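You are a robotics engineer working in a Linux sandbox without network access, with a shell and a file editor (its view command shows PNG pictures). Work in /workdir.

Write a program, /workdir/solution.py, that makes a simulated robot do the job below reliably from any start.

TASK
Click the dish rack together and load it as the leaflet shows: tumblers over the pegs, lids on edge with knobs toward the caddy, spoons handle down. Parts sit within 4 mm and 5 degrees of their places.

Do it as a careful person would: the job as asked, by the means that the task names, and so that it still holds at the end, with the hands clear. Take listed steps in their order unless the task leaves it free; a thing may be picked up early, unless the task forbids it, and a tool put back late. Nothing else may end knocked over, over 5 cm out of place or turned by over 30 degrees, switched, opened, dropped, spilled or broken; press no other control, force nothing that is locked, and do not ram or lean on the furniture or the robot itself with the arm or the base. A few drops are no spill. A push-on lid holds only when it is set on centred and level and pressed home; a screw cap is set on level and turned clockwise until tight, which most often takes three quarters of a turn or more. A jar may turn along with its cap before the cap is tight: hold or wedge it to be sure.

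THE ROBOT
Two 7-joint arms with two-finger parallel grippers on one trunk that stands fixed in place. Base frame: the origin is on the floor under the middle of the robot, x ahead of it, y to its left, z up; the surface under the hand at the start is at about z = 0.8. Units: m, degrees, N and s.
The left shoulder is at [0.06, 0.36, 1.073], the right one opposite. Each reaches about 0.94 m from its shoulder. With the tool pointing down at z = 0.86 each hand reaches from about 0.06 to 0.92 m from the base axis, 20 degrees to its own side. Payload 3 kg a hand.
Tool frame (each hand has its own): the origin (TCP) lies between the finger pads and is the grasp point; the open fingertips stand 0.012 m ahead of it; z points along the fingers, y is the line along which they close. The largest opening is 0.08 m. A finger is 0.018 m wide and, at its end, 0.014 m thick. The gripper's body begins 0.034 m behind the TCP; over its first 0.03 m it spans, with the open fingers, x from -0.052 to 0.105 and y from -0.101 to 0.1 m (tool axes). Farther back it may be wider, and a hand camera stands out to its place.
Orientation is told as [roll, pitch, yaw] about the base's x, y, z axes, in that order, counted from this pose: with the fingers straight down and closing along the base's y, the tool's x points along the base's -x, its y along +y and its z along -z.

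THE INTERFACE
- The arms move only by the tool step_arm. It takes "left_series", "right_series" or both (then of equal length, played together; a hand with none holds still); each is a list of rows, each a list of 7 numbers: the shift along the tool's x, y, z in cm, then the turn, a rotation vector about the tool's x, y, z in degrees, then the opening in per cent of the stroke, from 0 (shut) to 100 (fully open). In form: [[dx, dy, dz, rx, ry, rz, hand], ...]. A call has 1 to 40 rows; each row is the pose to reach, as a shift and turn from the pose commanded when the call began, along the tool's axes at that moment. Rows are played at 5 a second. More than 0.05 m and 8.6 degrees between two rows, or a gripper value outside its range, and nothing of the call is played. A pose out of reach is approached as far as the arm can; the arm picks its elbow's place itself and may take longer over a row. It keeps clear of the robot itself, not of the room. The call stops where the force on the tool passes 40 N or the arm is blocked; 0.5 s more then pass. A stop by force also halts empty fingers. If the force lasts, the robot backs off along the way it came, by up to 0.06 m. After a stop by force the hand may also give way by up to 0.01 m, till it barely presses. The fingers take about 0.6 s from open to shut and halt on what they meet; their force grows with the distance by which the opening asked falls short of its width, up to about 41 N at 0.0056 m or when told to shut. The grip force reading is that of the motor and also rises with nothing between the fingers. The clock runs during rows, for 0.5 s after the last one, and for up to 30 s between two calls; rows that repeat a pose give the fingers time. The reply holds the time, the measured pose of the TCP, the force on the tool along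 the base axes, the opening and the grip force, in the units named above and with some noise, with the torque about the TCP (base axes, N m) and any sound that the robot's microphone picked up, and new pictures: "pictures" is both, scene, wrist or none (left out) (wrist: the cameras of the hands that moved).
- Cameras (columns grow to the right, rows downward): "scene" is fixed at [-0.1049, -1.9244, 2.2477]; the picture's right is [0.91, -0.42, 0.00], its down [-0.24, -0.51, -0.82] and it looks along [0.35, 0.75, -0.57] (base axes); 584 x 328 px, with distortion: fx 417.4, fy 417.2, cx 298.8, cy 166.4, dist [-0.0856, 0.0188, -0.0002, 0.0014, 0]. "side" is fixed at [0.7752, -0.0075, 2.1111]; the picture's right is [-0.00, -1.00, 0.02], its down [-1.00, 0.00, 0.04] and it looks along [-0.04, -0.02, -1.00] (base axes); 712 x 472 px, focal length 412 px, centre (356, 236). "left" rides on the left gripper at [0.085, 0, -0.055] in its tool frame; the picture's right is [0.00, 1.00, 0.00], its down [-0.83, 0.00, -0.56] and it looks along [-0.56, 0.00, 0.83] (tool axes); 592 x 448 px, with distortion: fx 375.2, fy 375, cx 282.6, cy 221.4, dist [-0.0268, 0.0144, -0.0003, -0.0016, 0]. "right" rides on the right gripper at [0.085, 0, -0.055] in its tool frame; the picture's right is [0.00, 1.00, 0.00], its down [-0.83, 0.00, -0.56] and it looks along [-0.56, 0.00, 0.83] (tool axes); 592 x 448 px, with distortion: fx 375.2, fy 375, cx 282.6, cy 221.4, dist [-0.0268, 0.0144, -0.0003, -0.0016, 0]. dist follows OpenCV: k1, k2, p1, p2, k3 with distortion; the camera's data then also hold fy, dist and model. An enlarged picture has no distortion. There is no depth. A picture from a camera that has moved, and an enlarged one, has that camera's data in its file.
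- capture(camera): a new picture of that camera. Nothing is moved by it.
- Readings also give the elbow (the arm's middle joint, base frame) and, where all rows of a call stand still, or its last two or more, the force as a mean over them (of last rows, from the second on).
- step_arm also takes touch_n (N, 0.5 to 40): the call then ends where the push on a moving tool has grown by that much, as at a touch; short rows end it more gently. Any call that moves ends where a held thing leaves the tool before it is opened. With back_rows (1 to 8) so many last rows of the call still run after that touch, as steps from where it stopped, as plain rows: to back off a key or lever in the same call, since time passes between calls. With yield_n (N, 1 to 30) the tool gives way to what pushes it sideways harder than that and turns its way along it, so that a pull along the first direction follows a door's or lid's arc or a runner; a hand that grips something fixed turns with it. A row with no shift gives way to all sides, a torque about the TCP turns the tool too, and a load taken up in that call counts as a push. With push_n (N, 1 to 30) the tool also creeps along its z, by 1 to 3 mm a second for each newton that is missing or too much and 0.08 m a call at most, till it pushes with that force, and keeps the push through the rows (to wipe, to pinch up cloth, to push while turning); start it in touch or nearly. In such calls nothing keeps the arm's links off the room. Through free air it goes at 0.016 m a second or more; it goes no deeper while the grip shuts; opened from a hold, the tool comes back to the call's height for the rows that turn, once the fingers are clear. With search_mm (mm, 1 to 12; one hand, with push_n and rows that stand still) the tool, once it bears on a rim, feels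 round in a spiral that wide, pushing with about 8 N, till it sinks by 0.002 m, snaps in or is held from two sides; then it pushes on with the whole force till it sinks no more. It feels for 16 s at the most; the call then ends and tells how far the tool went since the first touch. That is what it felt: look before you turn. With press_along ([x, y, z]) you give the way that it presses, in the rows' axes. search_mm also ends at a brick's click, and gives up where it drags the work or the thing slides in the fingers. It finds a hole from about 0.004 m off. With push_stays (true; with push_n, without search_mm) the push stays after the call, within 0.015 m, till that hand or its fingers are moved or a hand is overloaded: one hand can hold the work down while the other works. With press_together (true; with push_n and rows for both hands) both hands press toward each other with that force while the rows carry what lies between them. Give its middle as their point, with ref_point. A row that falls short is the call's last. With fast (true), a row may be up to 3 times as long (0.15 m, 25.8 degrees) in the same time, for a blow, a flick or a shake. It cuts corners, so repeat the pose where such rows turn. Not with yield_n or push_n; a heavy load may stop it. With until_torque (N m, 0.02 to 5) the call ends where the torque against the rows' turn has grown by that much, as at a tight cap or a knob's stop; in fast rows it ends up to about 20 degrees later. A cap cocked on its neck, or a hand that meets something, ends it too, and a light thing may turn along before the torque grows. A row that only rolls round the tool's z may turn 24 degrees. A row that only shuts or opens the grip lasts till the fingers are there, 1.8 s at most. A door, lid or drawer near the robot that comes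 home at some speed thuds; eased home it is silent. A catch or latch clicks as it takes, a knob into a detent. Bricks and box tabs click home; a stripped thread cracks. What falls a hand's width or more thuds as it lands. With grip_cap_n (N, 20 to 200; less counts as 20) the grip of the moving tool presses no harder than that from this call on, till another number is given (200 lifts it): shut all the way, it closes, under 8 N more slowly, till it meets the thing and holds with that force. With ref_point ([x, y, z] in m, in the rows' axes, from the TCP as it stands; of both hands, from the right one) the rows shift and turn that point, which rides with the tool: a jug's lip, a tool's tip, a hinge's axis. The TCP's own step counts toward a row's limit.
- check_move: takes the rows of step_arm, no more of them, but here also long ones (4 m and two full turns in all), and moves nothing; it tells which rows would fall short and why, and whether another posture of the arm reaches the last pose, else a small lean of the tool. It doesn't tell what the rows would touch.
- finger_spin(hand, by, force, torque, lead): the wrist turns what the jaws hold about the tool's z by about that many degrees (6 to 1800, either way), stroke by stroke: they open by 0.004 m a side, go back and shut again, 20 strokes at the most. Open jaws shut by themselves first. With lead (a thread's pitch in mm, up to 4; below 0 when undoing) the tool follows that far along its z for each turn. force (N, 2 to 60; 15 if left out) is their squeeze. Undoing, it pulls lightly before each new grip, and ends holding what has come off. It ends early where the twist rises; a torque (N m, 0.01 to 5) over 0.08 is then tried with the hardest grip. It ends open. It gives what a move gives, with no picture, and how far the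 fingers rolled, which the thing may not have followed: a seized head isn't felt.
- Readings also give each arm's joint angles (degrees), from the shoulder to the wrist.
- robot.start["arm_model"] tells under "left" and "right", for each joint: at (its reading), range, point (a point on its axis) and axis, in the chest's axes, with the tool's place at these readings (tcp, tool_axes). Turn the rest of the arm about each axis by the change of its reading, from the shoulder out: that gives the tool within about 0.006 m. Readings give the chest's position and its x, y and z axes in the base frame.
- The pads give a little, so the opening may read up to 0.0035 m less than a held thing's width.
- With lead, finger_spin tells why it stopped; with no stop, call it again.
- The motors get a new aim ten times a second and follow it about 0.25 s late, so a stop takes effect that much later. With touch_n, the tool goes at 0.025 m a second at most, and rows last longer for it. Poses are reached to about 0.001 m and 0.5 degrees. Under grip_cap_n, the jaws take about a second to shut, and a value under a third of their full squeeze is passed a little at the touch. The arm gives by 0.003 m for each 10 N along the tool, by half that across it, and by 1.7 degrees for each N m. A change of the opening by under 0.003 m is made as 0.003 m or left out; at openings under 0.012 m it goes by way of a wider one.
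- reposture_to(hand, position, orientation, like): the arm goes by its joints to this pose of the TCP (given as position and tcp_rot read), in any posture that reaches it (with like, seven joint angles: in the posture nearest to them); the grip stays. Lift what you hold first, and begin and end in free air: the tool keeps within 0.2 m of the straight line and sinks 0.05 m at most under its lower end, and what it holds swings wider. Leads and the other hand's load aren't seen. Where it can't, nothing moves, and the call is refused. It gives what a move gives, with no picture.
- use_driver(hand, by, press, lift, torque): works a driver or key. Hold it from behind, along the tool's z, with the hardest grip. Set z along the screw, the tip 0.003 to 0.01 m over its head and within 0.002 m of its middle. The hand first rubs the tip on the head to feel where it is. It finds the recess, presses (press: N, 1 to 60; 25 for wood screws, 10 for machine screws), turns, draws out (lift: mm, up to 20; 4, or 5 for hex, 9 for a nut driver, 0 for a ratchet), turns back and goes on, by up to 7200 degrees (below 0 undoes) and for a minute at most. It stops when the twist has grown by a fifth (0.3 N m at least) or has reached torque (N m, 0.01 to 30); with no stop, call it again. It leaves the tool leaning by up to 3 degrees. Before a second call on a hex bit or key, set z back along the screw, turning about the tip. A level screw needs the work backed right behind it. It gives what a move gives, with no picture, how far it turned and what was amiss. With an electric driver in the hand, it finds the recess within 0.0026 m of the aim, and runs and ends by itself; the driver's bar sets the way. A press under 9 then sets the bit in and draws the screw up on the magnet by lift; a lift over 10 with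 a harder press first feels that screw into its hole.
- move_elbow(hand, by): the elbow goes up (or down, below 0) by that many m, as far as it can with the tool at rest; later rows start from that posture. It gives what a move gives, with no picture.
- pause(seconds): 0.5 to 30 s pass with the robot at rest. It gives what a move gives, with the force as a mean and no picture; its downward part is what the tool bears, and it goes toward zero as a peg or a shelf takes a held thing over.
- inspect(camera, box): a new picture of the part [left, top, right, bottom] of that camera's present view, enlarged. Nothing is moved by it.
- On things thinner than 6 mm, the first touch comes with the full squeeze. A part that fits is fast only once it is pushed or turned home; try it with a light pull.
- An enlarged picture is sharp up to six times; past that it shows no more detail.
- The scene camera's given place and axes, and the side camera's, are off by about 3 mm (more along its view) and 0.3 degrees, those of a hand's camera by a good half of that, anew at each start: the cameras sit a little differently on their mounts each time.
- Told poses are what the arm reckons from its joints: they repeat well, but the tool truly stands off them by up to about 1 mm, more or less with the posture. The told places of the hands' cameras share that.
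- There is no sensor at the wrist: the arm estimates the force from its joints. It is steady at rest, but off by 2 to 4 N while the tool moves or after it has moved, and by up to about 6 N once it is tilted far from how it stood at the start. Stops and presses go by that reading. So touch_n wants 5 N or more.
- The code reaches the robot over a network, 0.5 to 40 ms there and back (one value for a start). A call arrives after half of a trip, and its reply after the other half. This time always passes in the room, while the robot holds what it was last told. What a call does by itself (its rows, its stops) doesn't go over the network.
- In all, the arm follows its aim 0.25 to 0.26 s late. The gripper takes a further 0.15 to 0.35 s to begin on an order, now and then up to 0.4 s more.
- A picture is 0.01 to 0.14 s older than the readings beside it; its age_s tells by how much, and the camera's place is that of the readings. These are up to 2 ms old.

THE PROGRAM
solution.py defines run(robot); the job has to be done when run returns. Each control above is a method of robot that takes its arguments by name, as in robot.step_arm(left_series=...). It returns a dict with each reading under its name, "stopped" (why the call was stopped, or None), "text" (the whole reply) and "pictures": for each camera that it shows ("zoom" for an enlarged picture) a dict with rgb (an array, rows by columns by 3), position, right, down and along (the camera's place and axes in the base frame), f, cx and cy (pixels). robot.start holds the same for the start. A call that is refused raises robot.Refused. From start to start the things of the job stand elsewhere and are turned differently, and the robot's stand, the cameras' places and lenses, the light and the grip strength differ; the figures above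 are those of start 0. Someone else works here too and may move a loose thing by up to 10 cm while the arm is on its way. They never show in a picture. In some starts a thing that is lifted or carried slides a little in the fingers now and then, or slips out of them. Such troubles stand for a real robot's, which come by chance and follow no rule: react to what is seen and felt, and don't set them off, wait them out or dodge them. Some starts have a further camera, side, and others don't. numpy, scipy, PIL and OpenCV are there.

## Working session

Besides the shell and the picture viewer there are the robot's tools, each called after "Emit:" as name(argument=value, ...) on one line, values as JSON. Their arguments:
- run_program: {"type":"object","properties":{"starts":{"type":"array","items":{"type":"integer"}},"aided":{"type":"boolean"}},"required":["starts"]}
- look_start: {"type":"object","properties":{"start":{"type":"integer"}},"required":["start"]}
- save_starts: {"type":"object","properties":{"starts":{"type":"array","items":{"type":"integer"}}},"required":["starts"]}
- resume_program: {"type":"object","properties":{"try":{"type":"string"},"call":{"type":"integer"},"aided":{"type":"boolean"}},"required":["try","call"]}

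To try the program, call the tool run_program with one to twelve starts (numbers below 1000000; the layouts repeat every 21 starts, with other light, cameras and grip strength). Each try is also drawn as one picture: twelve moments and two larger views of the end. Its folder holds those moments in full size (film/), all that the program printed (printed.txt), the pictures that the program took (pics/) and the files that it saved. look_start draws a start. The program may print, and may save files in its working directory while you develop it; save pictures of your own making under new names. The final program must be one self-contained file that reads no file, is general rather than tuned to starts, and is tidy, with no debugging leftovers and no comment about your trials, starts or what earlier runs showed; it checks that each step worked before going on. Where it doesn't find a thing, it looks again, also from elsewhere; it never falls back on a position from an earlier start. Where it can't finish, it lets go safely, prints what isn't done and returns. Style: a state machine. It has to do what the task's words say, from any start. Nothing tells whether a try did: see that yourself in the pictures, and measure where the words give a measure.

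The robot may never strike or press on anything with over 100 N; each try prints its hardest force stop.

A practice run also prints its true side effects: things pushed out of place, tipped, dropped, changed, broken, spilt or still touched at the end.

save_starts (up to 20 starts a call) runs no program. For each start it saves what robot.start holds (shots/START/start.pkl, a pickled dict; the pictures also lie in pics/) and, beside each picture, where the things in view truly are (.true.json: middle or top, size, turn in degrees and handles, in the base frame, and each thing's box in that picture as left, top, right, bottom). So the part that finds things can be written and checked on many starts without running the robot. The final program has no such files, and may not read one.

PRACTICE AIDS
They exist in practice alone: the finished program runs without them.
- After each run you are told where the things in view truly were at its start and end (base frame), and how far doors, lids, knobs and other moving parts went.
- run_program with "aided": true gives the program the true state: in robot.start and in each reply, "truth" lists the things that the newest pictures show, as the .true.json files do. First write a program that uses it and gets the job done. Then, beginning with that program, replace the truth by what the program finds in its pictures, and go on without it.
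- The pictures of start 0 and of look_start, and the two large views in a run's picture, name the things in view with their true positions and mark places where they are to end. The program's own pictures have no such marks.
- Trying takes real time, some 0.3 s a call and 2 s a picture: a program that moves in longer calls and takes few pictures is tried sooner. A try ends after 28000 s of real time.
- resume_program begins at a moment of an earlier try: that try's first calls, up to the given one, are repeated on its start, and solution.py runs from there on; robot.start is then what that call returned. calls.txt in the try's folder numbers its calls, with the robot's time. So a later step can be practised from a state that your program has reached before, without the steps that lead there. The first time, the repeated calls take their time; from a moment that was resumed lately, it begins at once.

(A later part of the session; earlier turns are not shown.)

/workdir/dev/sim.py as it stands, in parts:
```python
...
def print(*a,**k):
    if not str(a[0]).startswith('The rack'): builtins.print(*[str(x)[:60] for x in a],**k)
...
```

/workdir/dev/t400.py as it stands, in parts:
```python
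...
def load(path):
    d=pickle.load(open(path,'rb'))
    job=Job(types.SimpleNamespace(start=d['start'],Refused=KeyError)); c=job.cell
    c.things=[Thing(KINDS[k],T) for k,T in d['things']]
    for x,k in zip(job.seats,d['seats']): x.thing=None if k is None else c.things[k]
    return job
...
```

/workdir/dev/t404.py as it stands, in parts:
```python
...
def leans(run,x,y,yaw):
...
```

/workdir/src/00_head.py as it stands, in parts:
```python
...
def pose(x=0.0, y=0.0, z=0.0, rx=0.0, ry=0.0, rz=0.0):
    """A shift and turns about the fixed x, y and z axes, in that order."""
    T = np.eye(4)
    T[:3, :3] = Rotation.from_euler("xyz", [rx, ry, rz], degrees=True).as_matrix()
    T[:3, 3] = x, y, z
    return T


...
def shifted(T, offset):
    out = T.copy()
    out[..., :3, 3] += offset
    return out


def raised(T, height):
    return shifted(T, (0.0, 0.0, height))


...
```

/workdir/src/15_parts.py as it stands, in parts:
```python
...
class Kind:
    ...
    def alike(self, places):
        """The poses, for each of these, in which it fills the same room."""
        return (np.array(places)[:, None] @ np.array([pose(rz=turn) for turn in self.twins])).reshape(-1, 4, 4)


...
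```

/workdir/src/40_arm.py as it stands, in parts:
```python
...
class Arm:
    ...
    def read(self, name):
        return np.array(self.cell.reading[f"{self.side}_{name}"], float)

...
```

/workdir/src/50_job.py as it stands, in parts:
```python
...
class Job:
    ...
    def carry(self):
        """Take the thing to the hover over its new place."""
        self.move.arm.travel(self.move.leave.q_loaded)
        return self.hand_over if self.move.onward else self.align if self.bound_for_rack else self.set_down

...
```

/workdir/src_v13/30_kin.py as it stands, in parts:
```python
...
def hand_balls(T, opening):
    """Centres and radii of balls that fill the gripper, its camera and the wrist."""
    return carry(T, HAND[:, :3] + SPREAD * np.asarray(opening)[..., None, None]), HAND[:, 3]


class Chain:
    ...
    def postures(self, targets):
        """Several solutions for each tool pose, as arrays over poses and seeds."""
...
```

```bash
cd /workdir && cat src/00_head.py src/15_parts.py
```

```text
"""Click the dish rack together and load it in the order of its leaflet.

A state machine (class Job) runs the steps. Things are found in the pictures of the two hand
cameras by matching outlines of known parts; grips and paths are chosen against a model of the arms
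and of what stands on the table. Units: m, degrees, N. Poses are 4 x 4 matrices in the base frame.
"""
import functools
import itertools
import math
from dataclasses import dataclass, replace

import cv2
import numpy as np
from numpy.linalg import inv, norm
from scipy.linalg import eigvalsh
from scipy.ndimage import map_coordinates
from scipy.sparse.csgraph import dijkstra
from scipy.spatial import ConvexHull
from scipy.spatial.distance import cdist
from scipy.spatial.transform import Rotation

TABLE, TABLE_FRONT, TABLE_LEFT, TABLE_RIGHT = 0.8, 0.42, 0.5, -0.74
LEFT_WALL, BACK_WALL = 0.64, 1.17
FINGERTIP = 0.012


class Trouble(Exception):
    """A step can't go on as planned."""


# ---------------------------------------------------------------- geometry

def pose(x=0.0, y=0.0, z=0.0, rx=0.0, ry=0.0, rz=0.0):
    """A shift and turns about the fixed x, y and z axes, in that order."""
    T = np.eye(4)
    T[:3, :3] = Rotation.from_euler("xyz", [rx, ry, rz], degrees=True).as_matrix()
    T[:3, 3] = x, y, z
    return T


def twist(step):
    """The pose of a six-vector, or of each of a stack: a shift and a rotation vector in radians."""
    T = np.tile(np.eye(4), (*step.shape[:-1], 1, 1))
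    T[..., :3, :3] = Rotation.from_rotvec(step[..., 3:]).as_matrix()
    T[..., :3, 3] = step[..., :3]
    return T


def untwist(T):
    return np.r_[T[:3, 3], Rotation.from_matrix(T[:3, :3]).as_rotvec()]


def carry(T, points):
    """Points moved by a pose, or by each of a stack of poses."""
    shift = T[:3, 3] if T.ndim == 2 else T[..., None, :3, 3]
    return np.asarray(points, float) @ T[..., :3, :3].swapaxes(-1, -2) + shift


def shifted(T, offset):
    out = T.copy()
    out[..., :3, 3] += offset
    return out


def raised(T, height):
    return shifted(T, (0.0, 0.0, height))


def apart(A, B):
    """Distance and angle between two poses."""
    step = untwist(inv(A) @ B)
    return float(norm(step[:3])), math.degrees(norm(step[3:]))


def unit(v):
    v = np.asarray(v, float)
    return v / (norm(v, axis=-1, keepdims=True) + 1e-12)


def angle(a, b):
    return math.degrees(math.acos(np.clip(unit(a) @ unit(b), -1.0, 1.0)))


def wrap(degrees, period=360.0):
    return (degrees + period / 2) % period - period / 2


def heading(T):
    return math.degrees(math.atan2(T[1, 0], T[0, 0]))


def roll_pitch_yaw(T):
    """A tool pose's orientation as the robot counts it."""
    R = T @ pose(ry=180)
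    yaw = heading(R)
    R = pose(rz=-yaw) @ R
    return [math.degrees(math.atan2(-R[1, 2], R[1, 1])), math.degrees(math.atan2(-R[2, 0], R[0, 0])), yaw]


def tool(point, azimuth=0.0, tilt=0.0, flipped=False):
    """The TCP at a point, fingers down but swung by tilt toward the azimuth; the camera trails unless flipped."""
    return pose(*point, ry=-tilt, rz=azimuth) @ pose(ry=180, rz=180 if flipped else 0)


# ---------------------------------------------------------------- the parts

@dataclass(frozen=True)
class Stuff:
    """A material: its ranges of the three tones, and the mix of red, green and blue that falls across its edge."""
    ranges: tuple
    edge: tuple = None

    def likeness(self, tones):
        low, high = np.array(self.ranges, np.float32).T
        return np.clip(0.5 + np.minimum(tones - low, high - tones) / (0.35, 0.14, 0.14), 0, 1).min(-1)


PALE = Stuff(((-0.2, 9), (0.18, 0.75), (-9, 0.3)), (0, 0, 1))
BLACK = Stuff(((-9, -0.65), (0.1, 0.8), (-9, 0.3)), (-0.33, -0.33, -0.33))
STEEL = Stuff(((-0.55, 9), (0.15, 0.75), (-9, 0.3)))
RED = Stuff(((-9, 9), (-9, 0), (0.55, 9)), (1, -1, 0))
BLUE = Stuff(((-9, 9), (0.75, 9), (-9, 0)), (-1, 0, 1))
MIRROR = Stuff(())


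@dataclass
class Grip:
    """A tool pose in the thing's frame, the width it closes on, the opening to come with, and a handicap.

    An edge that lies too low to be taken squarely is taken by one of the grip's scoops: the jaws shut on it aslant,
    and as the hand goes on by the scoop's heave, the thing swings up about its far side into the square grip.
    """
    T: np.ndarray
    width: float
    opening: float
    cost: float = 0.0
    scoops: list = ()
    heave: tuple = (0.0, 0.0, 0.0)


@dataclass(eq=False)
class Rest:
    """A way to lie on the table: the pose over a point of it and the turns to look for.

    A fall may have marks and a proof of its own; if it has no turns, it is looked for in any pose.
    """
    T: np.ndarray
    yaws: tuple = ()
    marks: list = ()
    proof: float = 0.65


@dataclass(eq=False)
class Kind:
    """A type of thing.

    Marks are its visible pieces by stuff, and the screen is what of itself may hide them. It is first looked for in
    its rests and, once dropped, as it looks in its falls. Its grips bring it to its seat; spare grips only serve to
    pass it to the other hand. Unless steady, it stands only in a holder. Turned about its z by any of twins it is the
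    same. Proof is the share of its contour that the pictures must bear out. It sinks into its seat by depth; the empty
    hand waits hover away from it. If it has a core, only that tells two of them apart, as the rest may nest. Its
    comb, if any, is rows of points that lie by turns in a mouth and on a rib.
    """
    name: str
    solid: Solid
    marks: list = ()
    rests: list = ()
    grips: list = ()
    twins: tuple = (0, 180)
    proof: float = 0.5
    depth: float = 0.0
    hover: float = 0.1
    screen: Solid = None
    falls: list = (Rest(pose()),)
    spares: list = ()
    steady: bool = True
    core: Solid = None
    comb: np.ndarray = None

    @property
    def lift(self):
        return max(self.depth + 0.035, 0.05)

    def distinct(self, poses):
        """The poses but those in which it lies much as in an earlier one."""
        kept, corners = [], self.solid.skin[::5]
        for T in poses:
            if not kept or norm(carry(self.alike(kept), corners) - carry(T, corners), axis=2).max(1).min() > 0.02:
                kept.append(T)
        return kept

    def alike(self, places):
        """The poses, for each of these, in which it fills the same room."""
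        return (np.array(places)[:, None] @ np.array([pose(rz=turn) for turn in self.twins])).reshape(-1, 4, 4)


@dataclass(eq=False)
class Thing:
    kind: Kind
    T: np.ndarray

    @property
    def middle(self):
        return carry(self.T, self.kind.solid.middle)

    @property
    def foot(self):
        return np.r_[self.middle[:2], carry(self.T, self.kind.solid.corners)[:, 2].min()]

    @property
    def fallen(self):
        """Whether it lies otherwise than in one of its rests on the table."""
        upright = any(angle(self.T[2, :3], rest.T[2, :3]) < 8 for rest in self.kind.rests)
        return not upright or self.foot[2] > TABLE + 0.011

    @property
    def screens(self):
        return [Thing(Kind("screen", self.kind.screen), self.T)] if self.kind.screen else []

    def hides(self, eye, points):
        T = inv(self.T)
        return self.kind.solid.hides(carry(T, eye), carry(T, points))

    def touches(self, other, within):
        return other.kind.solid.distance(carry(inv(other.T) @ self.T, self.kind.solid.skin), within).min() < within

    def doubles(self, other):
        """Whether it would stand inside the other, or fill much the same room as another of its kind."""
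        solid, T = other.kind.solid, inv(other.T) @ self.T
        if other.kind is not self.kind:
            return solid.distance(carry(T, [self.kind.solid.middle]), 0.01)[0] < -0.004
        solid = self.kind.core or solid
        boxed = np.abs(carry(T, solid.skin) - solid.middle) < (solid.high - solid.low) / 2 + 0.004
        return boxed.all(1).mean() > 0.2


def pinches(point, azimuth, tilts, width, opening, cost=0.0, rise=0.0):
    """Grips at a point in mm that close across the azimuth and lean along it, with the camera on either side."""
    return [Grip(raised(tool(np.array(point) / 1000, azimuth, tilt, flipped), rise * abs(math.sin(math.radians(tilt)))),
                 width / 1000, opening / 1000, cost + (tilt / 50) ** 2) for tilt in tilts for flipped in (False, True)]


def edge_grips(pieces, edges, across, thickness, bite, cost=2.0):
    """Grips over a thin edge, for pairs of a point on it and the way in; the fingers reach past it by bite (mm)."""
    grips, width = [], thickness / 1000
    for (point, inward), side in itertools.product(edges, (-1, 1)):
        T = pose(*np.divide(point, 1000))
        T[:3, 2], T[:3, 0] = unit(inward), unit(np.cross(across, inward)) * side
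        T[:3, 1] = np.cross(T[:3, 2], T[:3, 0])
        square, corners = T @ pose(z=bite / 1000 - FINGERTIP), carry(inv(T), np.vstack(pieces))
        grips.append(Grip(square, width, width + 0.016, cost, []))
        for skew in (-65, -55, -42, -25, 25, 42, 55, 65):
            low, turn = np.sign(skew) * side, pose(rx=-skew * side)
            gape = bite / 1000 * math.tan(math.radians(abs(skew))) + width / math.cos(math.radians(skew))
            catch = T @ pose(y=low * width / 2) @ turn @ pose(0, -low * gape / 2, bite / 1000 - FINGERTIP)
            pivot = T @ pose(*corners[np.argmax(low * corners @ turn[1, :3])])
            heave = (pivot @ turn @ inv(pivot) @ square - catch)[:3, 3]
            if gape < 0.071:
                grips[-1].scoops.append(Grip(catch, gape, gape + 0.009, cost + (skew / 30) ** 2, (), heave))
    return grips


def handle_grips(side, width, holds, opening=30):
    """Grips across a spoon's handle from one of its sides, for triples of stand-off, height (mm) and tilt."""
    return [Grip(pose(rz=side) @ pose(0, y / 1000, z / 1000, rx=90 - tilt) @ pose(rz=turn), width / 1000,
                 opening / 1000, (92 - z) / 50 + (30 - opening) / 4) for turn in (-90, 90) for y, z, tilt in holds]


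def tray(x, y, floor, top, side, end):
    """A floor and four walls, of which side and end are the thicknesses."""
    walls = ([(sorted((s * x, s * (x - side))), y) for s in (-1, 1)]
             + [(x, sorted((s * y, s * (y - end)))) for s in (-1, 1)])
    return [block(x, y, floor)] + [block(*wall, (floor[0], top), min(side, end) / 4) for wall in walls]


def rounded(x, y, radius, profile):
    """A box with rounded corners from (inset, height) pairs in mm."""
    return np.vstack([lathe([(radius - inset, z) for inset, z in profile], sx * (x - radius), sy * (y - radius), 16)
                      for sx in (-1, 1) for sy in (-1, 1)])


def lid(name, radius):
    def shape(sides):
        dome = [(radius - 2, 0), (radius, 2), (radius, 3.8), (0.85 * radius, 6), (0.7 * radius, 8),
                (0.4 * radius, 11.6), (10, 13.5)]
        return [lathe(profile, sides=sides) for profile in (dome, [(10.7, 13.5), (8.6, 17.4)], [(8.6, 17.4), (8.6, 22)],
                                                            [(8.6, 21), (13.1, 24.7), (13.1, 36.2), (10, 38)])]

    grips = [Grip(tool((-0.004, 0, 0.029), 0, tilt), 0.026, 0.046, ((tilt - 34) / 10) ** 2)
             for tilt in (26, 30, 33, 35)]
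    return Kind(name, Solid(shape(16)), [(shape(48), STEEL), (shape(32)[1:], BLACK)], [Rest(pose(), (0,))], grips,
                ROUND, proof=0.65, depth=0.036, screen=Solid([lathe([(radius - 4, 1), (radius - 4, 2.5)])]),
                falls=[Rest(pose(), (), [(shape(48), STEEL), (shape(32)[1:], Stuff((), BLACK.edge))])],
                spares=edge_grips(shape(16), [((radius, 0, 2.5), (-1, 0, 0.06))], (0.06, 0, 1), 5, 14))


ROUND = tuple(range(0, 360, 15))
HALF_TURN, FULL_TURN = tuple(range(0, 180, 3)), tuple(range(0, 360, 4))
SQUARE = (0.005, 4.0, 5.0)
PEGS = [(x, y) for x in (48, -48) for y in (100, 0, -100)]
PEG = [(19.2, 14), (12.3, 53.6), (8.3, 58.8)]
PANEL_EDGE = [(80, -18), (80, 0), (100, 0), (100, 12), (96, 18), (88, 31), (85, 39), (84, 46), (84, 64), (85, 71),
              (88, 79), (96, 92), (100, 98), (100, 110), (60, 110), (60, 121), (57, 124)]
PANEL_HOLDS = [((x, 0, z), (dx, 0, dz)) for x, z, dx, dz in (
    (45, 124, 0, -1), (45, 124, -1, -2), (45, 124, 1, -2), (0, -18, 0, 1), (60, -18, 0, 1),
    (60, -18, -1, 2), (60, -18, 1, 2), (84, 55, -1, 0), (85, 60, -2, -1), (85, 50, -2, 1), (96, 108, -1, -1),
    (98, 102, -2, -1), (88, 110, -1, -3), (96, 2, -1, 1), (98, 8, -2, 1))]
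CADDY_HOLDS = [((x, 0, z), (dx, 0, dz)) for x, z, dx, dz in (
    (0, 0, 0, 1), (60, 0, 0, 1), (60, 85, 0, -1), (102.5, 42, -1, 0), (96, 78, -1, -1), (96, 7, -1, 1))]
LID_SLOTS = (146, 76, 6, -64)
HOOP = [(24, 19), (27.5, 60.5), (29.5, 64.4), (33.3, 67.1), (43.5, 67.1), (47.4, 64.2), (48.9, 60.6), (54.1, 19)]
HOOPS = [rod for y in LID_SLOTS for side in (-1, 1) for foot, flare in ((8.2, 0), (-6, -7.5))
         for rod in wire([(side * x, y + foot + flare * (z - 19) / 48, z) for x, z in HOOP], 2.4)]
CUP = [(28.8, 0), (22, 78), (20, 80)]
CUP_MOUTH, CUP_FOOT = [(28.8, 0), (28.7, 1)], [(22.2, 76.5), (22.1, 77.7), (19.5, 80)]
CRATE = block(102.5, 18.5, (0, 85))
BOWL = carry(pose(0, 0.001, 0.1355, rx=90), lathe([(22.5, -0.5), (22.5, 1), (12, 5)]) * (15.5 / 22.5, 1, 1))
WEDGE = np.array([(x, y, z) for x, z in ((-8, 0), (117, 310), (217, 0)) for y in (-500, 8)]) / 1000
SWINGS = (-30, -15, 0, 15, 30)

BASE = Kind("base", Solid(tray(110, 180, (0, 14), 30, 5, 21) + [lathe(PEG, x, y, 8) for x, y in PEGS], 0.025),
            [([lathe(PEG, x, y, 16) for x, y in PEGS], PALE),
             ([rounded(110, 180, 12, [(2, 7.5), (0, 9.5), (0, 28.3), (2, 30.3)])], BLACK)],
            [Rest(pose(), HALF_TURN)],
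            [grip for y, tilts, cost in ((0, SWINGS, 0), (0, (-42, 42), 3), (35, (30, 42), 5), (-35, (-30, -42), 5))
             for grip in pinches((107.5, -y, 28), 90, tilts, 5, 24, cost, rise=0.009)], proof=0.65)
PANEL = Kind("panel", Solid(slabs(PANEL_EDGE, 5), 0.02), [(slabs(PANEL_EDGE, 4.5), PALE)],
             [Rest(pose(z=0.024), HALF_TURN)], pinches((0, 0, 114), 0, SWINGS, 10, 34)
             + edge_grips(slabs(PANEL_EDGE, 5), [((0, 0, 124), (0, 0, -1))], (0, 1, 0), 10, 16),
             depth=0.018, falls=[Rest(pose(0, 0.053, 0.005, rx=90))],
             spares=[grip for bite, cost in ((16, 2), (10, 8))
                     for grip in edge_grips(slabs(PANEL_EDGE, 5), PANEL_HOLDS, (0, 1, 0), 10, bite, cost)],
             steady=False)
HOLDER = Kind("panel holder", Solid([block(90, 55, (0, 21))]))
BASKET = Kind("basket", Solid(tray(110, 180, (0, 19), 75, 7, 6) + [block(105, (-135, -131), (19, 69))]
                              + [block(sorted((s * 22, s * 56)), (y - 16, y + 11), (19, 70))
                                 for s in (-1, 1) for y in LID_SLOTS], 0.025),
              [(HOOPS, PALE),
               ([rounded(109.7, 179.7, 10, [(2, z), (0, z + 2), (0, z + 6), (2, z + 8)]) for z in (14, 67)]
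                + [rounded(108, 178, 10, [(0, 16), (0, 70)]), block(67, (162, 177), (0, 14)),
                   block(67, (-177, -162), (0, 14))], BLACK)],
              [Rest(pose(), HALF_TURN), Rest(pose(rz=180), HALF_TURN)],
              [grip for x in (-107, 107) for y in (0, -35, 35)
               for grip in pinches((x, y, 60), 90, SWINGS, 5, 30, cost=abs(y) / 10, rise=0.008)], (0,),
              proof=0.72, depth=0.016, screen=Solid(tray(103, 173, (0, 1), 72, 1, 1)[1:]))
TUMBLER = Kind("tumbler", Solid(hollow(CUP, 2.5)), [([lathe(CUP)], MIRROR), ([lathe(CUP_FOOT)], STEEL)],
               [Rest(pose(), (0,))],
               pinches((0, 0, 67), 0, (0, 12, 24, 36), 46, 74) + pinches((0, 0, 64), 0, (50, 64), 47, 74, cost=2),
               ROUND, depth=0.045, screen=Solid([lathe([(27, 1), (20.5, 76)], sides=12)]),
               falls=[Rest(pose(-0.04, 0, 0.0287, ry=95), (),
                           [([lathe(CUP)], STEEL), ([lathe(CUP_MOUTH)], MIRROR), ([lathe(CUP_FOOT)], MIRROR)], 0.42),
                      Rest(pose(z=0.014), (0,), proof=0.55)],
               spares=[replace(grip, cost=2) for z, tilts in ((28, (65, 90, 115)), (14, (140, 160, 180)))
                       for grip in pinches((0, 0, z), 0, tilts, 57.6 - 0.175 * z, 74)]
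               + edge_grips([lathe(CUP)], [((27.5, 0, 0), (-0.087, 0, 1))], (1, 0, 0.087), 2.5, 16, cost=10))
LARGE_LID, SMALL_LID = lid("large lid", 75), lid("small lid", 60)
CADDY = Kind("caddy", Solid([block(102.5, sorted((s * 13, s * 18.5)), (0, 85)) for s in (-1, 1)]
                            + [block((max(x - 7, -102.5), min(x + 7, 102.5)), 13, (0, 85))
                               for x in range(-100, 101, 40)], 0.015),
             [([CRATE], PALE)], [Rest(pose(), HALF_TURN)],
             pinches((20, 0, 82), 90, (-12, 0, 12), 14, 22) + pinches((60, 0, 82), 90, (-12, 0, 12), 14, 22, cost=0.3)
             + pinches((0, 0, 74), 0, SWINGS, 37, 62) + pinches((-60, 0, 76), 0, (30, 45), 37, 56, cost=3),
             proof=0.8, depth=0.056, screen=Solid([block(102, 18, (0.5, 84.5))]),
             falls=[Rest(pose(0, 0.042, 0.0185, rx=90))],
             comb=np.array([[(x, y, 85) for x in range(-80, 81, 20)] for y in (0, -8, 8)]) / 1000,
             spares=edge_grips([CRATE], [((x, 15.75, 85), (0, 0, -1)) for x in range(-80, 81, 40)], (0, 1, 0), 5.5, 13)
             + edge_grips([CRATE], CADDY_HOLDS, (0, 1, 0), 37, 18))
SPOON = Kind("spoon", Solid([block(6.5, 5, (0, 92)), block(3, 2, (92, 113)), block(15.5, 4, (113, 158), 3)], 0.01),
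             [([block(6.4, 4.7, (0, 92), 1.9)], RED), ([BOWL], STEEL)], [Rest(pose(0, 0.079, 0.005, rx=90), FULL_TURN)],
             handle_grips(0, 12, ((9, 92, 0), (9, 50, 0), (12, 50, 30), (12, 25, 30), (12, 70, -30)))
             + handle_grips(0, 12, [(9, 92, 0)], opening=18),
             (0,), depth=0.08, hover=0.055, falls=[Rest(pose(0, 0.079, 0.005, rx=90), proof=0.55)],
             spares=[grip for side, width in ((90, 9), (180, 12), (270, 9))
                     for grip in handle_grips(side, width, ((9, 20, 0), (11, 30, 30), (11, 15, 30), (12, 25, 50)))],
             core=Solid([block(5, 3, (0, 92))], 0.004))
MAT = Kind("mat", Solid([block(260, 190, (0, 4))], 0.05))
STAND = Kind("leaflet on its stand", Solid([WEDGE], 0.05), [([WEDGE], STEEL)])
UNSEEN = Kind("unseen things", Solid([block((380, 1200), (-900, 640), (0, 160)),
                                      block((950, 1200), (-900, -100), (0, 320))], 0.3))


@dataclass(eq=False)
class Seat:
    """A place in the leaflet: a pose on the thing in another seat.

    Counted from it, entries are the poses that the hand may aim for and leans those that a thing may settle in.
    Play is by how much a thing may miss it and still count as in it; a panel is in once it has clicked.
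    """
    name: str
    kind: Kind
    carrier: "Seat" = None
    offset: np.ndarray = None
    entries: list = ()
    play: tuple = (0.0035, 4.0, 4.0)
    leans: tuple = (pose(),)
    thing: Thing = None
    attempts: int = 0
    touch_ups: int = 0
    clicked: bool = False

    @property
    def T(self):
        return self.carrier.thing.T @ self.offset

    @property
    def roomy(self):
        return len(self.leans) > 1

    @property
    def askew(self):
        """Whether a thing stands in it, but not squarely."""
        return bool(self.roomy and self.thing) and np.greater(self.miss(self.thing), SQUARE).any()

    def miss(self, thing):
        """How far the thing's middle is from its place, by how much it leans, and by how much it is turned in all."""
        tilt = angle(thing.T[:3, 2], self.T[:3, 2])
        return (norm(thing.middle - carry(self.T, self.kind.solid.middle)), tilt,
                tilt if self.kind.twins is ROUND else apart(thing.T, self.T)[1])

    def handicap(self, T):
        """A thing that may go in under any turn is best set as the leaflet draws it."""
        return apart(T, self.T)[1] / 3 if len(self.entries) > 1 else 0.0

    def takes(self, thing):
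        return self.clicked if self.kind is PANEL else np.less(self.miss(thing), self.play).all()


def lid_seat(number, basket):
    """A lid stands on two rails. It is set down with its foot well forward, so that it settles nearly upright."""
    kind, height = (LARGE_LID, 0.0985) if number < 3 else (SMALL_LID, 0.0813)
    foot = height - 0.031
    entry = pose(0, -foot - 0.001, 0.003, rx=-2) @ pose(y=foot)
    leans = [pose(0, -foot, ahead, rx=turn) @ pose(y=foot) for ahead, turn in ((0, 3), (-0.005, 10), (0.001, -7))]
    leans += [pose(side, 0.006) @ leans[0] for side in (-0.038, 0.038)]
    return Seat(f"lid {number}", kind, basket, pose(0, LID_SLOTS[number - 1] / 1000, height, rx=90), [entry],
                (0.014, 15, 15), leans)


def spoon_seat(number, caddy):
    """A spoon stands loosely in its compartment: it may lean any way, and its bowl may face sideways."""
    leans = [pose(rx=rx, ry=ry) @ pose(rz=turn) for turn in (0, 90)
             for rx, ry in ((0, 0), (6, 0), (-6, 0), (0, 5), (0, -5), (7, 6), (7, -6), (-7, 6), (-7, -6))]
    entries = [pose(z=z, rz=turn) for z, turns in ((0.001, (0, -2, -4)), (0.003, (-10, -20)), (0.014, (-21, -34)))
               for turn in turns]
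    return Seat(f"spoon {number}", SPOON, caddy, pose(0.12 - 0.04 * number, 0, 0.005, rz=180), entries,
                (0.018, 20, 180), leans)


def leaflet():
    """The seats in the order in which they are filled. The caddy's bay is at the basket's -y end."""
    home = [pose(z=-0.003)]
    base = Seat("base", BASE)
    basket = Seat("basket", BASKET, base, pose(z=0.142), home)
    caddy = Seat("caddy", CADDY, basket, pose(0, -0.155, 0.019), home)
    return [base,
            *(Seat(f"end panel {n}", PANEL, base, pose(0, y, 0.032), home) for n, y in enumerate((0.168, -0.168), 1)),
            *(Seat(f"tumbler {n}", TUMBLER, base, pose(x / 1000, y / 1000, 0.014), home)
              for n, (x, y) in enumerate(PEGS, 1)),
            basket, *(lid_seat(n, basket) for n in range(1, 5)),
            caddy, *(spoon_seat(n, caddy) for n in range(1, 6))]
```

```bash
cd /workdir && sed -n 300,385p src/50_job.py; cat dev/t426.py dev/t400.py dev/lean.py dev/wrap.py
```

```text
        for _, things in itertools.groupby(loose, self.turn):
            things = [thing for thing in things if not self.in_the_way(thing, goals[0])]
            direct = first(cheapest(cell, thing, seat.kind.grips, goals, handicap) for thing in things)
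            awkward = not direct or seat.carrier and direct.cost > 6.5 and not self.parks
            detour = first(way_round(cell, thing, goals, not direct) for thing in things[:1 if direct else None]
                           if awkward)
            self.move = best([direct, detour])
            if self.move:
                break
        else:
            for thing in (thing for thing in loose if thing.fallen):
                self.last_seen = thing.middle[:2]
                cell.things.remove(thing)
            for yielding in (other for other in self.seats if other.askew):
                yielding.thing.T = yielding.T
            raise Trouble(f"no arm can bring a {seat.kind.name} to its seat")
        self.parks = self.move is detour
        self.entry = seat.carrier and inv(seat.T) @ self.move.last.end
        return self.approach

    def approach(self):
        """Close in on the thing, checking on the way that it is still there."""
        move, arm, thing = self.move, self.move.arm, self.move.thing
        thing.T = move.start
        arm.other.travel(arm.other.home)
        if arm.opening < 0.08:
            arm.set_jaws(0.08)
        arm.travel(move.take.q_empty)
        self.locate(STANDING_SLACK)
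        arm.opening, catch = move.take.grip.opening, move.take.grip.T
        stopped = arm.line(shifted(thing.T @ catch, 0.35 * move.take.way), pace=0.03)["stopped"]
        if not stopped:
            match = settle([arm.look()], thing, self.cell.things, STANDING_SLACK)
            if match.support < 0.25:
                raise Trouble(f"the {thing.kind.name} is no longer where it was")
            thing.T = move.start = match.move @ thing.T
            stopped = arm.line(thing.T @ catch, touch_n=10)["stopped"]
        if stopped and apart(arm.T, thing.T @ catch)[0] > 0.004:
            self.cell.snags.append(thing.T @ catch)
            raise Trouble(f"the hand met something on its way to the {thing.kind.name}")
        return self.grasp

    def grasp(self):
        """Shut the jaws and lift the thing."""
        move, arm, thing = self.move, self.move.arm, self.move.thing
        arm.set_jaws(0.0)
        held, excess = inv(arm.T) @ thing.T, arm.width - move.grip.width
        if move.take.heave.any():
            arm.nudge(move.take.heave, pace=0.012)
            held, excess = inv(move.grip.T), min(arm.width - move.grip.width, 0)
        if abs(excess) > 0.0035:
            self.cell.snags.append(thing.T @ move.take.grip.T)
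            raise Trouble(f"the jaws missed the {thing.kind.name}")
        arm.load, arm.held, arm.grip = thing, held, move.grip
        if move.in_place:
            arm.nudge((0, 0, 0.003))
            return self.align
        for height, pace in ((0.01, 0.01), (thing.kind.lift - 0.01, 0.03)):
            if arm.nudge((0, 0, height), pace=pace)["stopped"]:
                raise Trouble(f"the {thing.kind.name} didn't come up")
        return self.carry

    def carry(self):
        """Take the thing to the hover over its new place."""
        self.move.arm.travel(self.move.leave.q_loaded)
        return self.hand_over if self.move.onward else self.align if self.bound_for_rack else self.set_down

    def hand_over(self):
        """Let the other hand take the thing, then open the first one and take it away."""
        move, onward, thing = self.move, self.move.onward, self.move.thing
        giver, taker, twin = move.arm, onward.arm, inv(move.end) @ onward.start
        self.post_watcher(thing.middle)
        self.measure([giver.look(), taker.look()], PASSED_SLACK)
        taker.travel(onward.take.q_empty)
        taker.opening = onward.grip.opening
        for back, options in ((0.35 * thing.kind.hover, {}), (0, {"touch_n": 10})):
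            self.measure([taker.look(), giver.look()], PASSED_SLACK)
            contact = thing.T @ twin @ onward.grip.T @ pose(z=-back)
            if taker.line(contact, pace=0.02, **options)["stopped"] and apart(taker.T, contact)[0] > 0.004:
                raise Trouble(f"the hand met something on its way to the {thing.kind.name}")
        taker.set_jaws(0.0)
        if abs(taker.width - onward.grip.width) > 0.0035:
            raise Trouble(f"the jaws missed the {thing.kind.name}")
        giver.load, taker.load, taker.held, taker.grip = None, thing, inv(taker.T) @ thing.T @ twin, onward.grip
        self.move, self.parks = onward, bool(onward.onward)
        giver.set_jaws(move.grip.opening)
exec(open('/workdir/dev/t400.py').read().split("if __name__")[0])
path=sys.argv[1]
job=load(path); c=job.cell; seats=job.seats[:3]+job.seats[9:]; job.seats=seats
for s in seats:
    if s.roomy: s.thing.T=s.T
def attempt(seat):
    th=seat.thing; seat.touch_ups=0
    for o in seats:
        if o is not seat: o.touch_ups=9
    ok=job.plan_touch_up(); seat.thing=th
    if not ok: return '--------' if seat.askew else 'square  '
    m=job.move; return '%s%2d/%4.1f'%(m.arm.side[0],[g is m.grip for g in [*th.kind.grips,*th.kind.spares]].index(True),m.cost)
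L=[(5.2,0),(-5.2,0),(0,5),(0,-5),(5.2,5),(5.2,-5),(-5.2,5),(-5.2,-5)]
for s in seats:
    if not s.roomy: continue
    out=[]; t=time.time()
    for lean in ([pose(rx=a,ry=b) for a,b in L]+[pose(rz=30),pose(rz=90),pose(rz=180)] if s.kind is SPOON else s.leans[1:]):
        s.thing.T=s.T@lean; out.append(attempt(s))
    s.thing.T=s.T; print(s.name,*out,'%.1fs'%((time.time()-t)/len(out)))
s,a,b=seats[-3],seats[-4],seats[-2]
for ra,rb in ((-5,0),(-5,5),(5,5)):
    a.thing.T,b.thing.T=a.T@pose(ry=-ra),b.T@pose(ry=-rb); out=[]
    for lean in [pose(rx=x,ry=y) for x,y in L]:
        s.thing.T=s.T@lean; out.append(attempt(s))
    print('neighbours',ra,rb,*out)
import glob, pickle, types, sys, time
exec(''.join(open(p).read() for p in sorted(glob.glob('/workdir/src/*.py'))))
KINDS={k.name:k for k in list(globals().values()) if isinstance(k,Kind)}
def load(path):
    d=pickle.load(open(path,'rb'))
    job=Job(types.SimpleNamespace(start=d['start'],Refused=KeyError)); c=job.cell
    c.things=[Thing(KINDS[k],T) for k,T in d['things']]
    for x,k in zip(job.seats,d['seats']): x.thing=None if k is None else c.things[k]
    return job
if __name__=='__main__':
    job=load('runs/044_start7/rec/state0130.pkl'); c=job.cell
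    seat=job.seats[9]; th=job.find(BASKET)[0]
    t=time.time(); m=by_way_of_hand(c,th,[seat.T@e for e in seat.entries]); print(time.time()-t)
    if m:
        print(m.cost,m.end[:3,3], m.grip.T[:3,3], m.onward.grip.T[:3,3])
        g,o=m.arm,m.onward.arm
        c.reading=dict(c.reading); c.reading[g.side+'_joint angles']=m.leave.q_loaded; c.reading[g.side+'_grip_width']=0.005
        th.T=m.end
        for q in (m.onward.take.q_empty,m.onward.take.q_loaded):
            ce,r=o.body(q)
            print('gap',o.gaps(q), 'things',c.gaps(ce,r), 'other', (cdist(ce[0],g.body(g.q)[0][0])-r[:,None]-g.body(g.q)[1]).min())

# ---- practice only: set lids and spoons in badly at first, so that they have to be straightened
_goal = Job.goal.fget
def goal_(s):
    T = _goal(s); seat = s.seat
    if not hasattr(s, 'rng2'): s.rng2 = np.random.default_rng(int(abs(s.start0['left_position'][0] * 1e4 + s.start0['right_position'][1] * 1e7))); s.bad = {}
    if seat.roomy and not s.move.in_place:
        if seat.name not in s.bad: s.bad[seat.name] = (s.rng2.random() < SHARE, s.rng2.choice([-1, 1], 2), s.rng2.random() < 0.4)
        bad, sign, both = s.bad[seat.name]
        if bad and seat.kind is SPOON: return T @ pose(rx=3.5 * sign[0], ry=3.5 * sign[1] * both)
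        if bad: return raised(shifted(T, -0.003 * T[:3, 2]), 0.004)
    return T
SHARE = 0.6
DevJob.goal = property(goal_)
_review = DevJob.review
def review_(s):
    try: return _review(s)
    finally:
        seats = [x for x in s.seats if x.roomy and (x.thing or x is s.seat and s.move)]
        s.note('REVIEW', *['%s%.1f/%.1f/%.1f' % (x.name[0] + x.name[-1] + (' ' if x.thing else '*'), *np.multiply(x.miss(x.thing or s.move.thing), (1000, 1, 1))) for x in seats],
               '| true', *[str(t[4]) for t in TRACK['last'].values() if t[0][:3] in ('sma', 'red', 'lar')])
review_.__name__ = 'review'; DevJob.review = review_


# ================= development wrapper (not part of the final program)
import os as _os, pickle as _pickle, time as _time, zlib as _zlib, traceback as _tb
RESUME = THINGS = EXP = None
_os.makedirs('rec', exist_ok=True)
_log = open('log.txt', 'w')
def LOG(*a): _log.write(' '.join(str(x) for x in a) + '\n'); _log.flush()
def R1(v, k=1000): return '[' + ' '.join('%.1f' % (x * k) for x in v) + ']'
KINDS = {k.name: k for k in list(globals().values()) if isinstance(k, Kind)}
KINDS['mat with the leaflet behind it'] = MAT
class Spy:
    def __init__(s, robot): s._r = robot; s.start = robot.start; s.Refused = robot.Refused; s.n = 0; s.truth = []; s.t = 0
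    def __getattr__(s, name):
        def f(**kw):
            try: l = getattr(s._r, name)(**kw)
            except s.Refused as e:
                LOG('  REFUSED', name, str(e)[:300]); raise
            s.n += 1; s.t = l.get('time_s', s.t)
            if 'truth' in l and l.get('pictures'): s.truth = l['truth']
            h = kw.get('hand') or ('left' if 'left_series' in kw else 'right' if 'right_series' in kw else None)
            if h:
                extra = [x[:200] for x in l['text'].split('\n') if not x.startswith(('left_', 'right_', 'chest', 'time_s', 'pictures', 'left joints', 'right joints', 'stops so far', 'truth'))]
                LOG(f"  #{s.n} t={l['time_s']} {h[0]} {name[:4]} p={l[h+'_position']} r={l[h+'_tcp_rot']} F={l[h+'_force']} w={l[h+'_grip_width']}", *extra)
                if any('heard' in x and 'snap' not in x for x in extra): print(f'  #{s.n}', *[x[:40] for x in extra])
            return l
        return f
_look = Arm.look
def look(self):
    v = _look(self); v.n = self.cell.robot.n; v.truth = self.cell.robot.truth; v.tool = self.T; return v
Arm.look = look
def pack(v):
    d = dict(v.__dict__); d['arm'] = v.arm.side; d['tone'] = v.arm.table_tone; d['mount'] = v.arm.mount
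    d['robot_depth'] = _zlib.compress(v.robot_depth.astype(np.float16).tobytes()); d['rgb'] = cv2.imencode('.png', v.rgb)[1]; return d
_fit, _seen, TAG = fit, set(), ['']
def fit(views, guesses, others=(), exact=None, **kw):
    out = _fit(views, guesses, others, exact, **kw)
    if TAG[0] != 'survey':
        if views[0].n not in _seen:
            _seen.add(views[0].n)
            _pickle.dump(dict(views=[pack(v) for v in views], guesses=[([(t.kind.name, t.T) for t in g.things], g.slack, g.frame) for g in guesses],
                              others=[(t.kind.name, t.T) for t in others if all(t not in g.things for g in guesses)], exact=exact is not None),
                         open(f'rec/{views[0].n:04d}_{TAG[0]}_{guesses[0].things[0].kind.name.split()[-1]}.pkl', 'wb'))
        txt = []
        for g, m in zip(guesses, out):
            d = untwist(inv(g.frame) @ m.move @ g.frame); txt.append(f'{g.things[0].kind.name} {R1(d[:3])} {R1(d[3:], 57.3)} s={m.support:.2f} n={int(100*m.weakest)}')
        LOG(f'    fit@{views[0].n}', TAG[0], ' | '.join(txt))
    return out
_Scan = Scan
class Scan(_Scan):
    def __init__(s, views, *a, **k):
        _pickle.dump(dict(views=[pack(v) for v in views], guesses=[], others=[(t.kind.name, t.T) for t in a[0]], exact=False), open(f'rec/{views[0].n:04d}_survey.pkl', 'wb'))
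        _Scan.__init__(s, views, *a, **k)
class DevJob(Job):
    def note(s, *a): print(*a); LOG(*a)
    def save(s):
        c = s.cell
        _pickle.dump(dict(things=[(t.kind.name, t.T) for t in c.things], seats=[c.things.index(x.thing) if x.thing else None for x in s.seats],
                          arms=[(a.mount, a.table_tone, a.opening) for a in c.arms], start={k: v for k, v in s.start0.items() if k != 'pictures'}),
                     open(f'rec/state{c.robot.n:04d}.pkl', 'wb'))
for _name in [n for n, f in vars(Job).items() if callable(f) and n in 'survey choose approach grasp carry hand_over set_down align insert release check recover review finish'.split()]:
    def _wrap(name):
        def state(s):
            TAG[0] = name; LOG('STATE', name, s.seat.name if s.seat else '')
            if name == 'choose': s.save()
            t = _time.time()
            seat = s.seat
            try: nxt = getattr(Job, name)(s)
            except Trouble as e: LOG('TROUBLE', e); print(f'#{s.cell.robot.n}', s.seat.name if s.seat else '', end=' '); raise
            if name == 'survey': s.note('survey', s.surveys, 'missing', [k.name for k in SEARCH_ORDER if sum(t.kind is k for t in s.cell.things) < sum(x.kind is k for x in s.seats)]); LOG(*[f'{t.kind.name}{R1(t.middle)}{heading(t.T):.0f}' for t in s.cell.things])
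            if name in ('choose', 'review') and s.move and nxt == s.approach:
                m = s.move; s.head = f"#{s.cell.robot.n} {s.seat.name}{' HAND' if m.onward else ' PARK' if s.parks else ''} {m.arm.side[0]}{[g is m.grip for g in [*m.thing.kind.grips, *m.thing.kind.spares]].index(True)}/{m.cost:.0f}{' scoop%.0f' % apart(m.take.grip.T, m.grip.T)[1] if m.take.heave.any() else ''}"; (s.note if m.thing.fallen else LOG)(s.head, R1(m.thing.middle), R1(m.end[:3, 3]))
            if name == 'check':
                th = s.move.thing
                if seat.carrier and not s.parks:
                    d = carry(inv(seat.carrier.thing.T), th.middle) - carry(seat.offset, th.kind.solid.middle)
                    (LOG if seat.thing else s.note)(s.head, R1(d), '%.1f' % seat.miss(th)[1], '' if seat.thing else 'REJECTED')
                else: LOG(s.head, R1(th.middle[:2]), '%.0f' % heading(th.T))
            if name == 'insert' and nxt == s.align: s.note(f'#{s.cell.robot.n} jam', seat.name)
            return nxt
        state.__name__ = name
        return state
    setattr(DevJob, _name, _wrap(_name))
def run(robot):
    spy = Spy(robot); t0 = _time.time(); cv2.setNumThreads(1)
    try:
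        import ctypes
            for name in ('openblas_set_num_threads', 'openblas_set_num_threads64_', 'scipy_openblas_set_num_threads', 'scipy_openblas_set_num_threads64_'):
                if hasattr(ctypes.CDLL(lib), name): getattr(ctypes.CDLL(lib), name)(1); LOG('one thread', lib, _os.environ.get('OMP_NUM_THREADS'))
    except Exception as e: LOG('threads', e)
    if RESUME:
        d = _pickle.load(open(RESUME, 'rb')); spy.start = d['start']; spy.n = int(RESUME[-8:-4])
    job = DevJob(spy); job.start0 = spy.start
    if RESUME:
        c = job.cell; c.reading = robot.start; c.things = [Thing(KINDS[k], T) for k, T in d['things']]
        for x, k in zip(job.seats, d['seats']): x.thing = None if k is None else c.things[k]
        if not job.find(STAND): c.things.append(Thing(STAND, job.find(MAT)[0].T @ pose(0.29, 0.34)))
        for a, v in zip(c.arms, d['arms']): a.mount, a.table_tone, a.opening = v
        job.surveys = 1; first = job.survey
        def once(): del job.survey; return job.choose
        job.survey = once
    if THINGS:
        rack = [(x, x.thing) for x in job.seats if x.thing]; hold = job.find(HOLDER)
        c.things = [Thing(KINDS[k], T) for k, T in _pickle.load(open(THINGS, 'rb'))]
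        for x, old in rack: x.thing = min(job.find(old.kind), key=lambda t: norm(t.middle - old.middle))
    (EXP or DevJob.run)(job)
    print('calls', spy.n, 'sim', spy.t, 'real %.0f' % (_time.time() - t0))
```

```bash
cd /workdir && cat > dev/t427.py <<'EOF'
exec(open('/workdir/dev/t400.py').read().split("if __name__")[0])
job=load(sys.argv[1]); c=job.cell; seats=job.seats[:3]+job.seats[9:]; job.seats=seats
for s in seats:
    if s.roomy: s.thing.T=s.T
def why(s):
    th=s.thing; grips=[*th.kind.grips,*th.kind.spares]
    for g,grip in enumerate(grips):
        for T in th.kind.alike([th.T]):
            contact=T@grip.T
            if contact[2,2]>=0.1: continue
            row=[]
            for way in (np.array([0,0,1.]),-contact[:3,2]):
                gaps=[]
                for share in (0,.15,.35,.65,1):
                    ce,r=hand_balls(shifted(contact,share*way*th.kind.hover)[None],np.array([grip.opening]))
                    gaps.append(c.gaps(ce,r,[th])[0])
                row.append(min(gaps))
            if max(row)>-0.003:
                lift=[c.gaps(*hand_balls(raised(contact,sh*th.kind.lift)[None],np.array([grip.width])),[th])[0] for sh in (.2,.6,1)]
                touching=c.touching(th)
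                sk=[c.gaps(carry(raised(T,sh*th.kind.lift),th.kind.solid.skin)[None],0.,[th,*touching],floor=False)[0] for sh in (.2,.6,1)]
                qq=[np.round(a.chain.postures(contact[None])[1].min(),1) for a in c.arms]
                print('  grip',g,'empty',np.round(np.array(row)*1000,1),'lift',np.round(np.array(lift)*1000,1),'skin',np.round(np.array(sk)*1000,1),'arm',qq)
s=seats[-3]
for a,b in ((0,0),(0,5),(0,-5),(5.2,5)):
    s.thing.T=s.T@pose(rx=a,ry=b); print(s.name,a,b); why(s)
s.thing.T=s.T
s=[x for x in seats if x.name=='lid 4'][0]
for lean in s.leans[1:3]:
    s.thing.T=s.T@lean; print(s.name); why(s)
EOF
python dev/t427.py runs/061_start345/rec/state0577.pkl 2>&1 | head -120
```

```text
spoon 3 0 0
  grip 0 empty [-4.  2.] lift [ 4.5  4.5 33.5] skin [ 6.5  6.5 17.9] arm [np.float64(inf), np.float64(0.3)]
  grip 5 empty [-4.  2.] lift [ 4.5  4.5 40. ] skin [ 6.5  6.5 17.9] arm [np.float64(inf), np.float64(0.3)]
  grip 10 empty [1.5 2. ] lift [ 4.5  4.5 33.5] skin [ 6.5  6.5 17.9] arm [np.float64(inf), np.float64(0.3)]
  grip 11 empty [1.5 2. ] lift [ 4.5  4.5 40. ] skin [ 6.5  6.5 17.9] arm [np.float64(inf), np.float64(0.3)]
spoon 3 0 5
  grip 10 empty [-5.6 -0.2] lift [-3.5 -3.  33.5] skin [13.6 21.7 18. ] arm [np.float64(inf), np.float64(0.3)]
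  grip 11 empty [-5.6 -0.2] lift [-3.5 -3.  38.4] skin [13.6 21.7 18. ] arm [np.float64(inf), np.float64(0.3)]
spoon 3 0 -5
  grip 10 empty [-5.6 -0.2] lift [-3.5 -3.  33.5] skin [13.6 21.7 18.1] arm [np.float64(inf), np.float64(0.3)]
  grip 11 empty [-5.6 -0.2] lift [-3.5 -3.  38.4] skin [13.6 21.7 18.1] arm [np.float64(inf), np.float64(0.3)]
spoon 3 5.2 5
  grip 10 empty [-6.1  0.6] lift [-3.8 -2.8 33.3] skin [ 5.8 10.4 14.4] arm [np.float64(inf), np.float64(0.3)]
  grip 11 empty [-6.1  0.6] lift [-3.8 -2.8 38.2] skin [ 5.8 10.4 14.4] arm [np.float64(inf), np.float64(0.3)]
lid 4
lid 4
  grip 4 empty [-1.7 -0.3] lift [-1.7 -1.7 15.7] skin [27.8 30.3 35.8] arm [np.float64(inf), np.float64(inf)]
  grip 4 empty [0.9 0.9] lift [ 0.9 13.8 39.3] skin [28.4 30.9 33.8] arm [np.float64(inf), np.float64(inf)]
  grip 4 empty [4.5 4.5] lift [ 9.5 27.  40. ] skin [27.7 29.9 33.1] arm [np.float64(inf), np.float64(inf)]
  grip 4 empty [9.4 9.4] lift [19.4 26.6 40. ] skin [27.8 29.9 34.7] arm [np.float64(inf), np.float64(inf)]
  grip 4 empty [14.6 14.6] lift [19.9 25.6 40. ] skin [28.2 30.6 35.3] arm [np.float64(inf), np.float64(0.6)]
  grip 4 empty [9.3 9.3] lift [19.3 26.6 40. ] skin [27.9 29.8 33.9] arm [np.float64(inf), np.float64(0.2)]
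  grip 4 empty [3.5 3.5] lift [ 8.8 26.9 40. ] skin [27.6 30.1 33.7] arm [np.float64(0.3), np.float64(0.2)]
  grip 4 empty [1.2 1.2] lift [ 1.2 13.7 38.8] skin [27.2 30.7 33.6] arm [np.float64(0.3), np.float64(0.4)]
  grip 4 empty [0.9 0.9] lift [ 0.9  1.2 15.2] skin [27.9 30.2 35.8] arm [np.float64(0.7), np.float64(1.2)]
  grip 5 empty [-1.7 -0.3] lift [-1.7 -1.7 15.7] skin [27.8 30.3 35.8] arm [np.float64(inf), np.float64(inf)]
  grip 5 empty [0.9 0.9] lift [ 0.9 13.8 39.3] skin [28.4 30.9 33.8] arm [np.float64(inf), np.float64(inf)]
  grip 5 empty [4.5 4.5] lift [ 9.5 27.  40. ] skin [27.7 29.9 33.1] arm [np.float64(inf), np.float64(inf)]
  grip 5 empty [9.4 9.4] lift [19.4 26.6 40. ] skin [27.8 29.9 34.7] arm [np.float64(inf), np.float64(inf)]
  grip 5 empty [14.6 14.6] lift [19.9 25.6 40. ] skin [28.2 30.6 35.3] arm [np.float64(inf), np.float64(0.6)]
  grip 5 empty [9.3 9.3] lift [19.3 26.6 40. ] skin [27.9 29.8 33.9] arm [np.float64(inf), np.float64(0.2)]
  grip 5 empty [3.5 3.5] lift [ 8.8 26.9 40. ] skin [27.6 30.1 33.7] arm [np.float64(0.3), np.float64(0.2)]
  grip 5 empty [1.2 1.2] lift [ 1.2 13.7 38.8] skin [27.2 30.7 33.6] arm [np.float64(0.3), np.float64(0.3)]
  grip 5 empty [0.9 0.9] lift [ 0.9  1.2 15.2] skin [27.9 30.2 35.8] arm [np.float64(0.4), np.float64(0.5)]
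```

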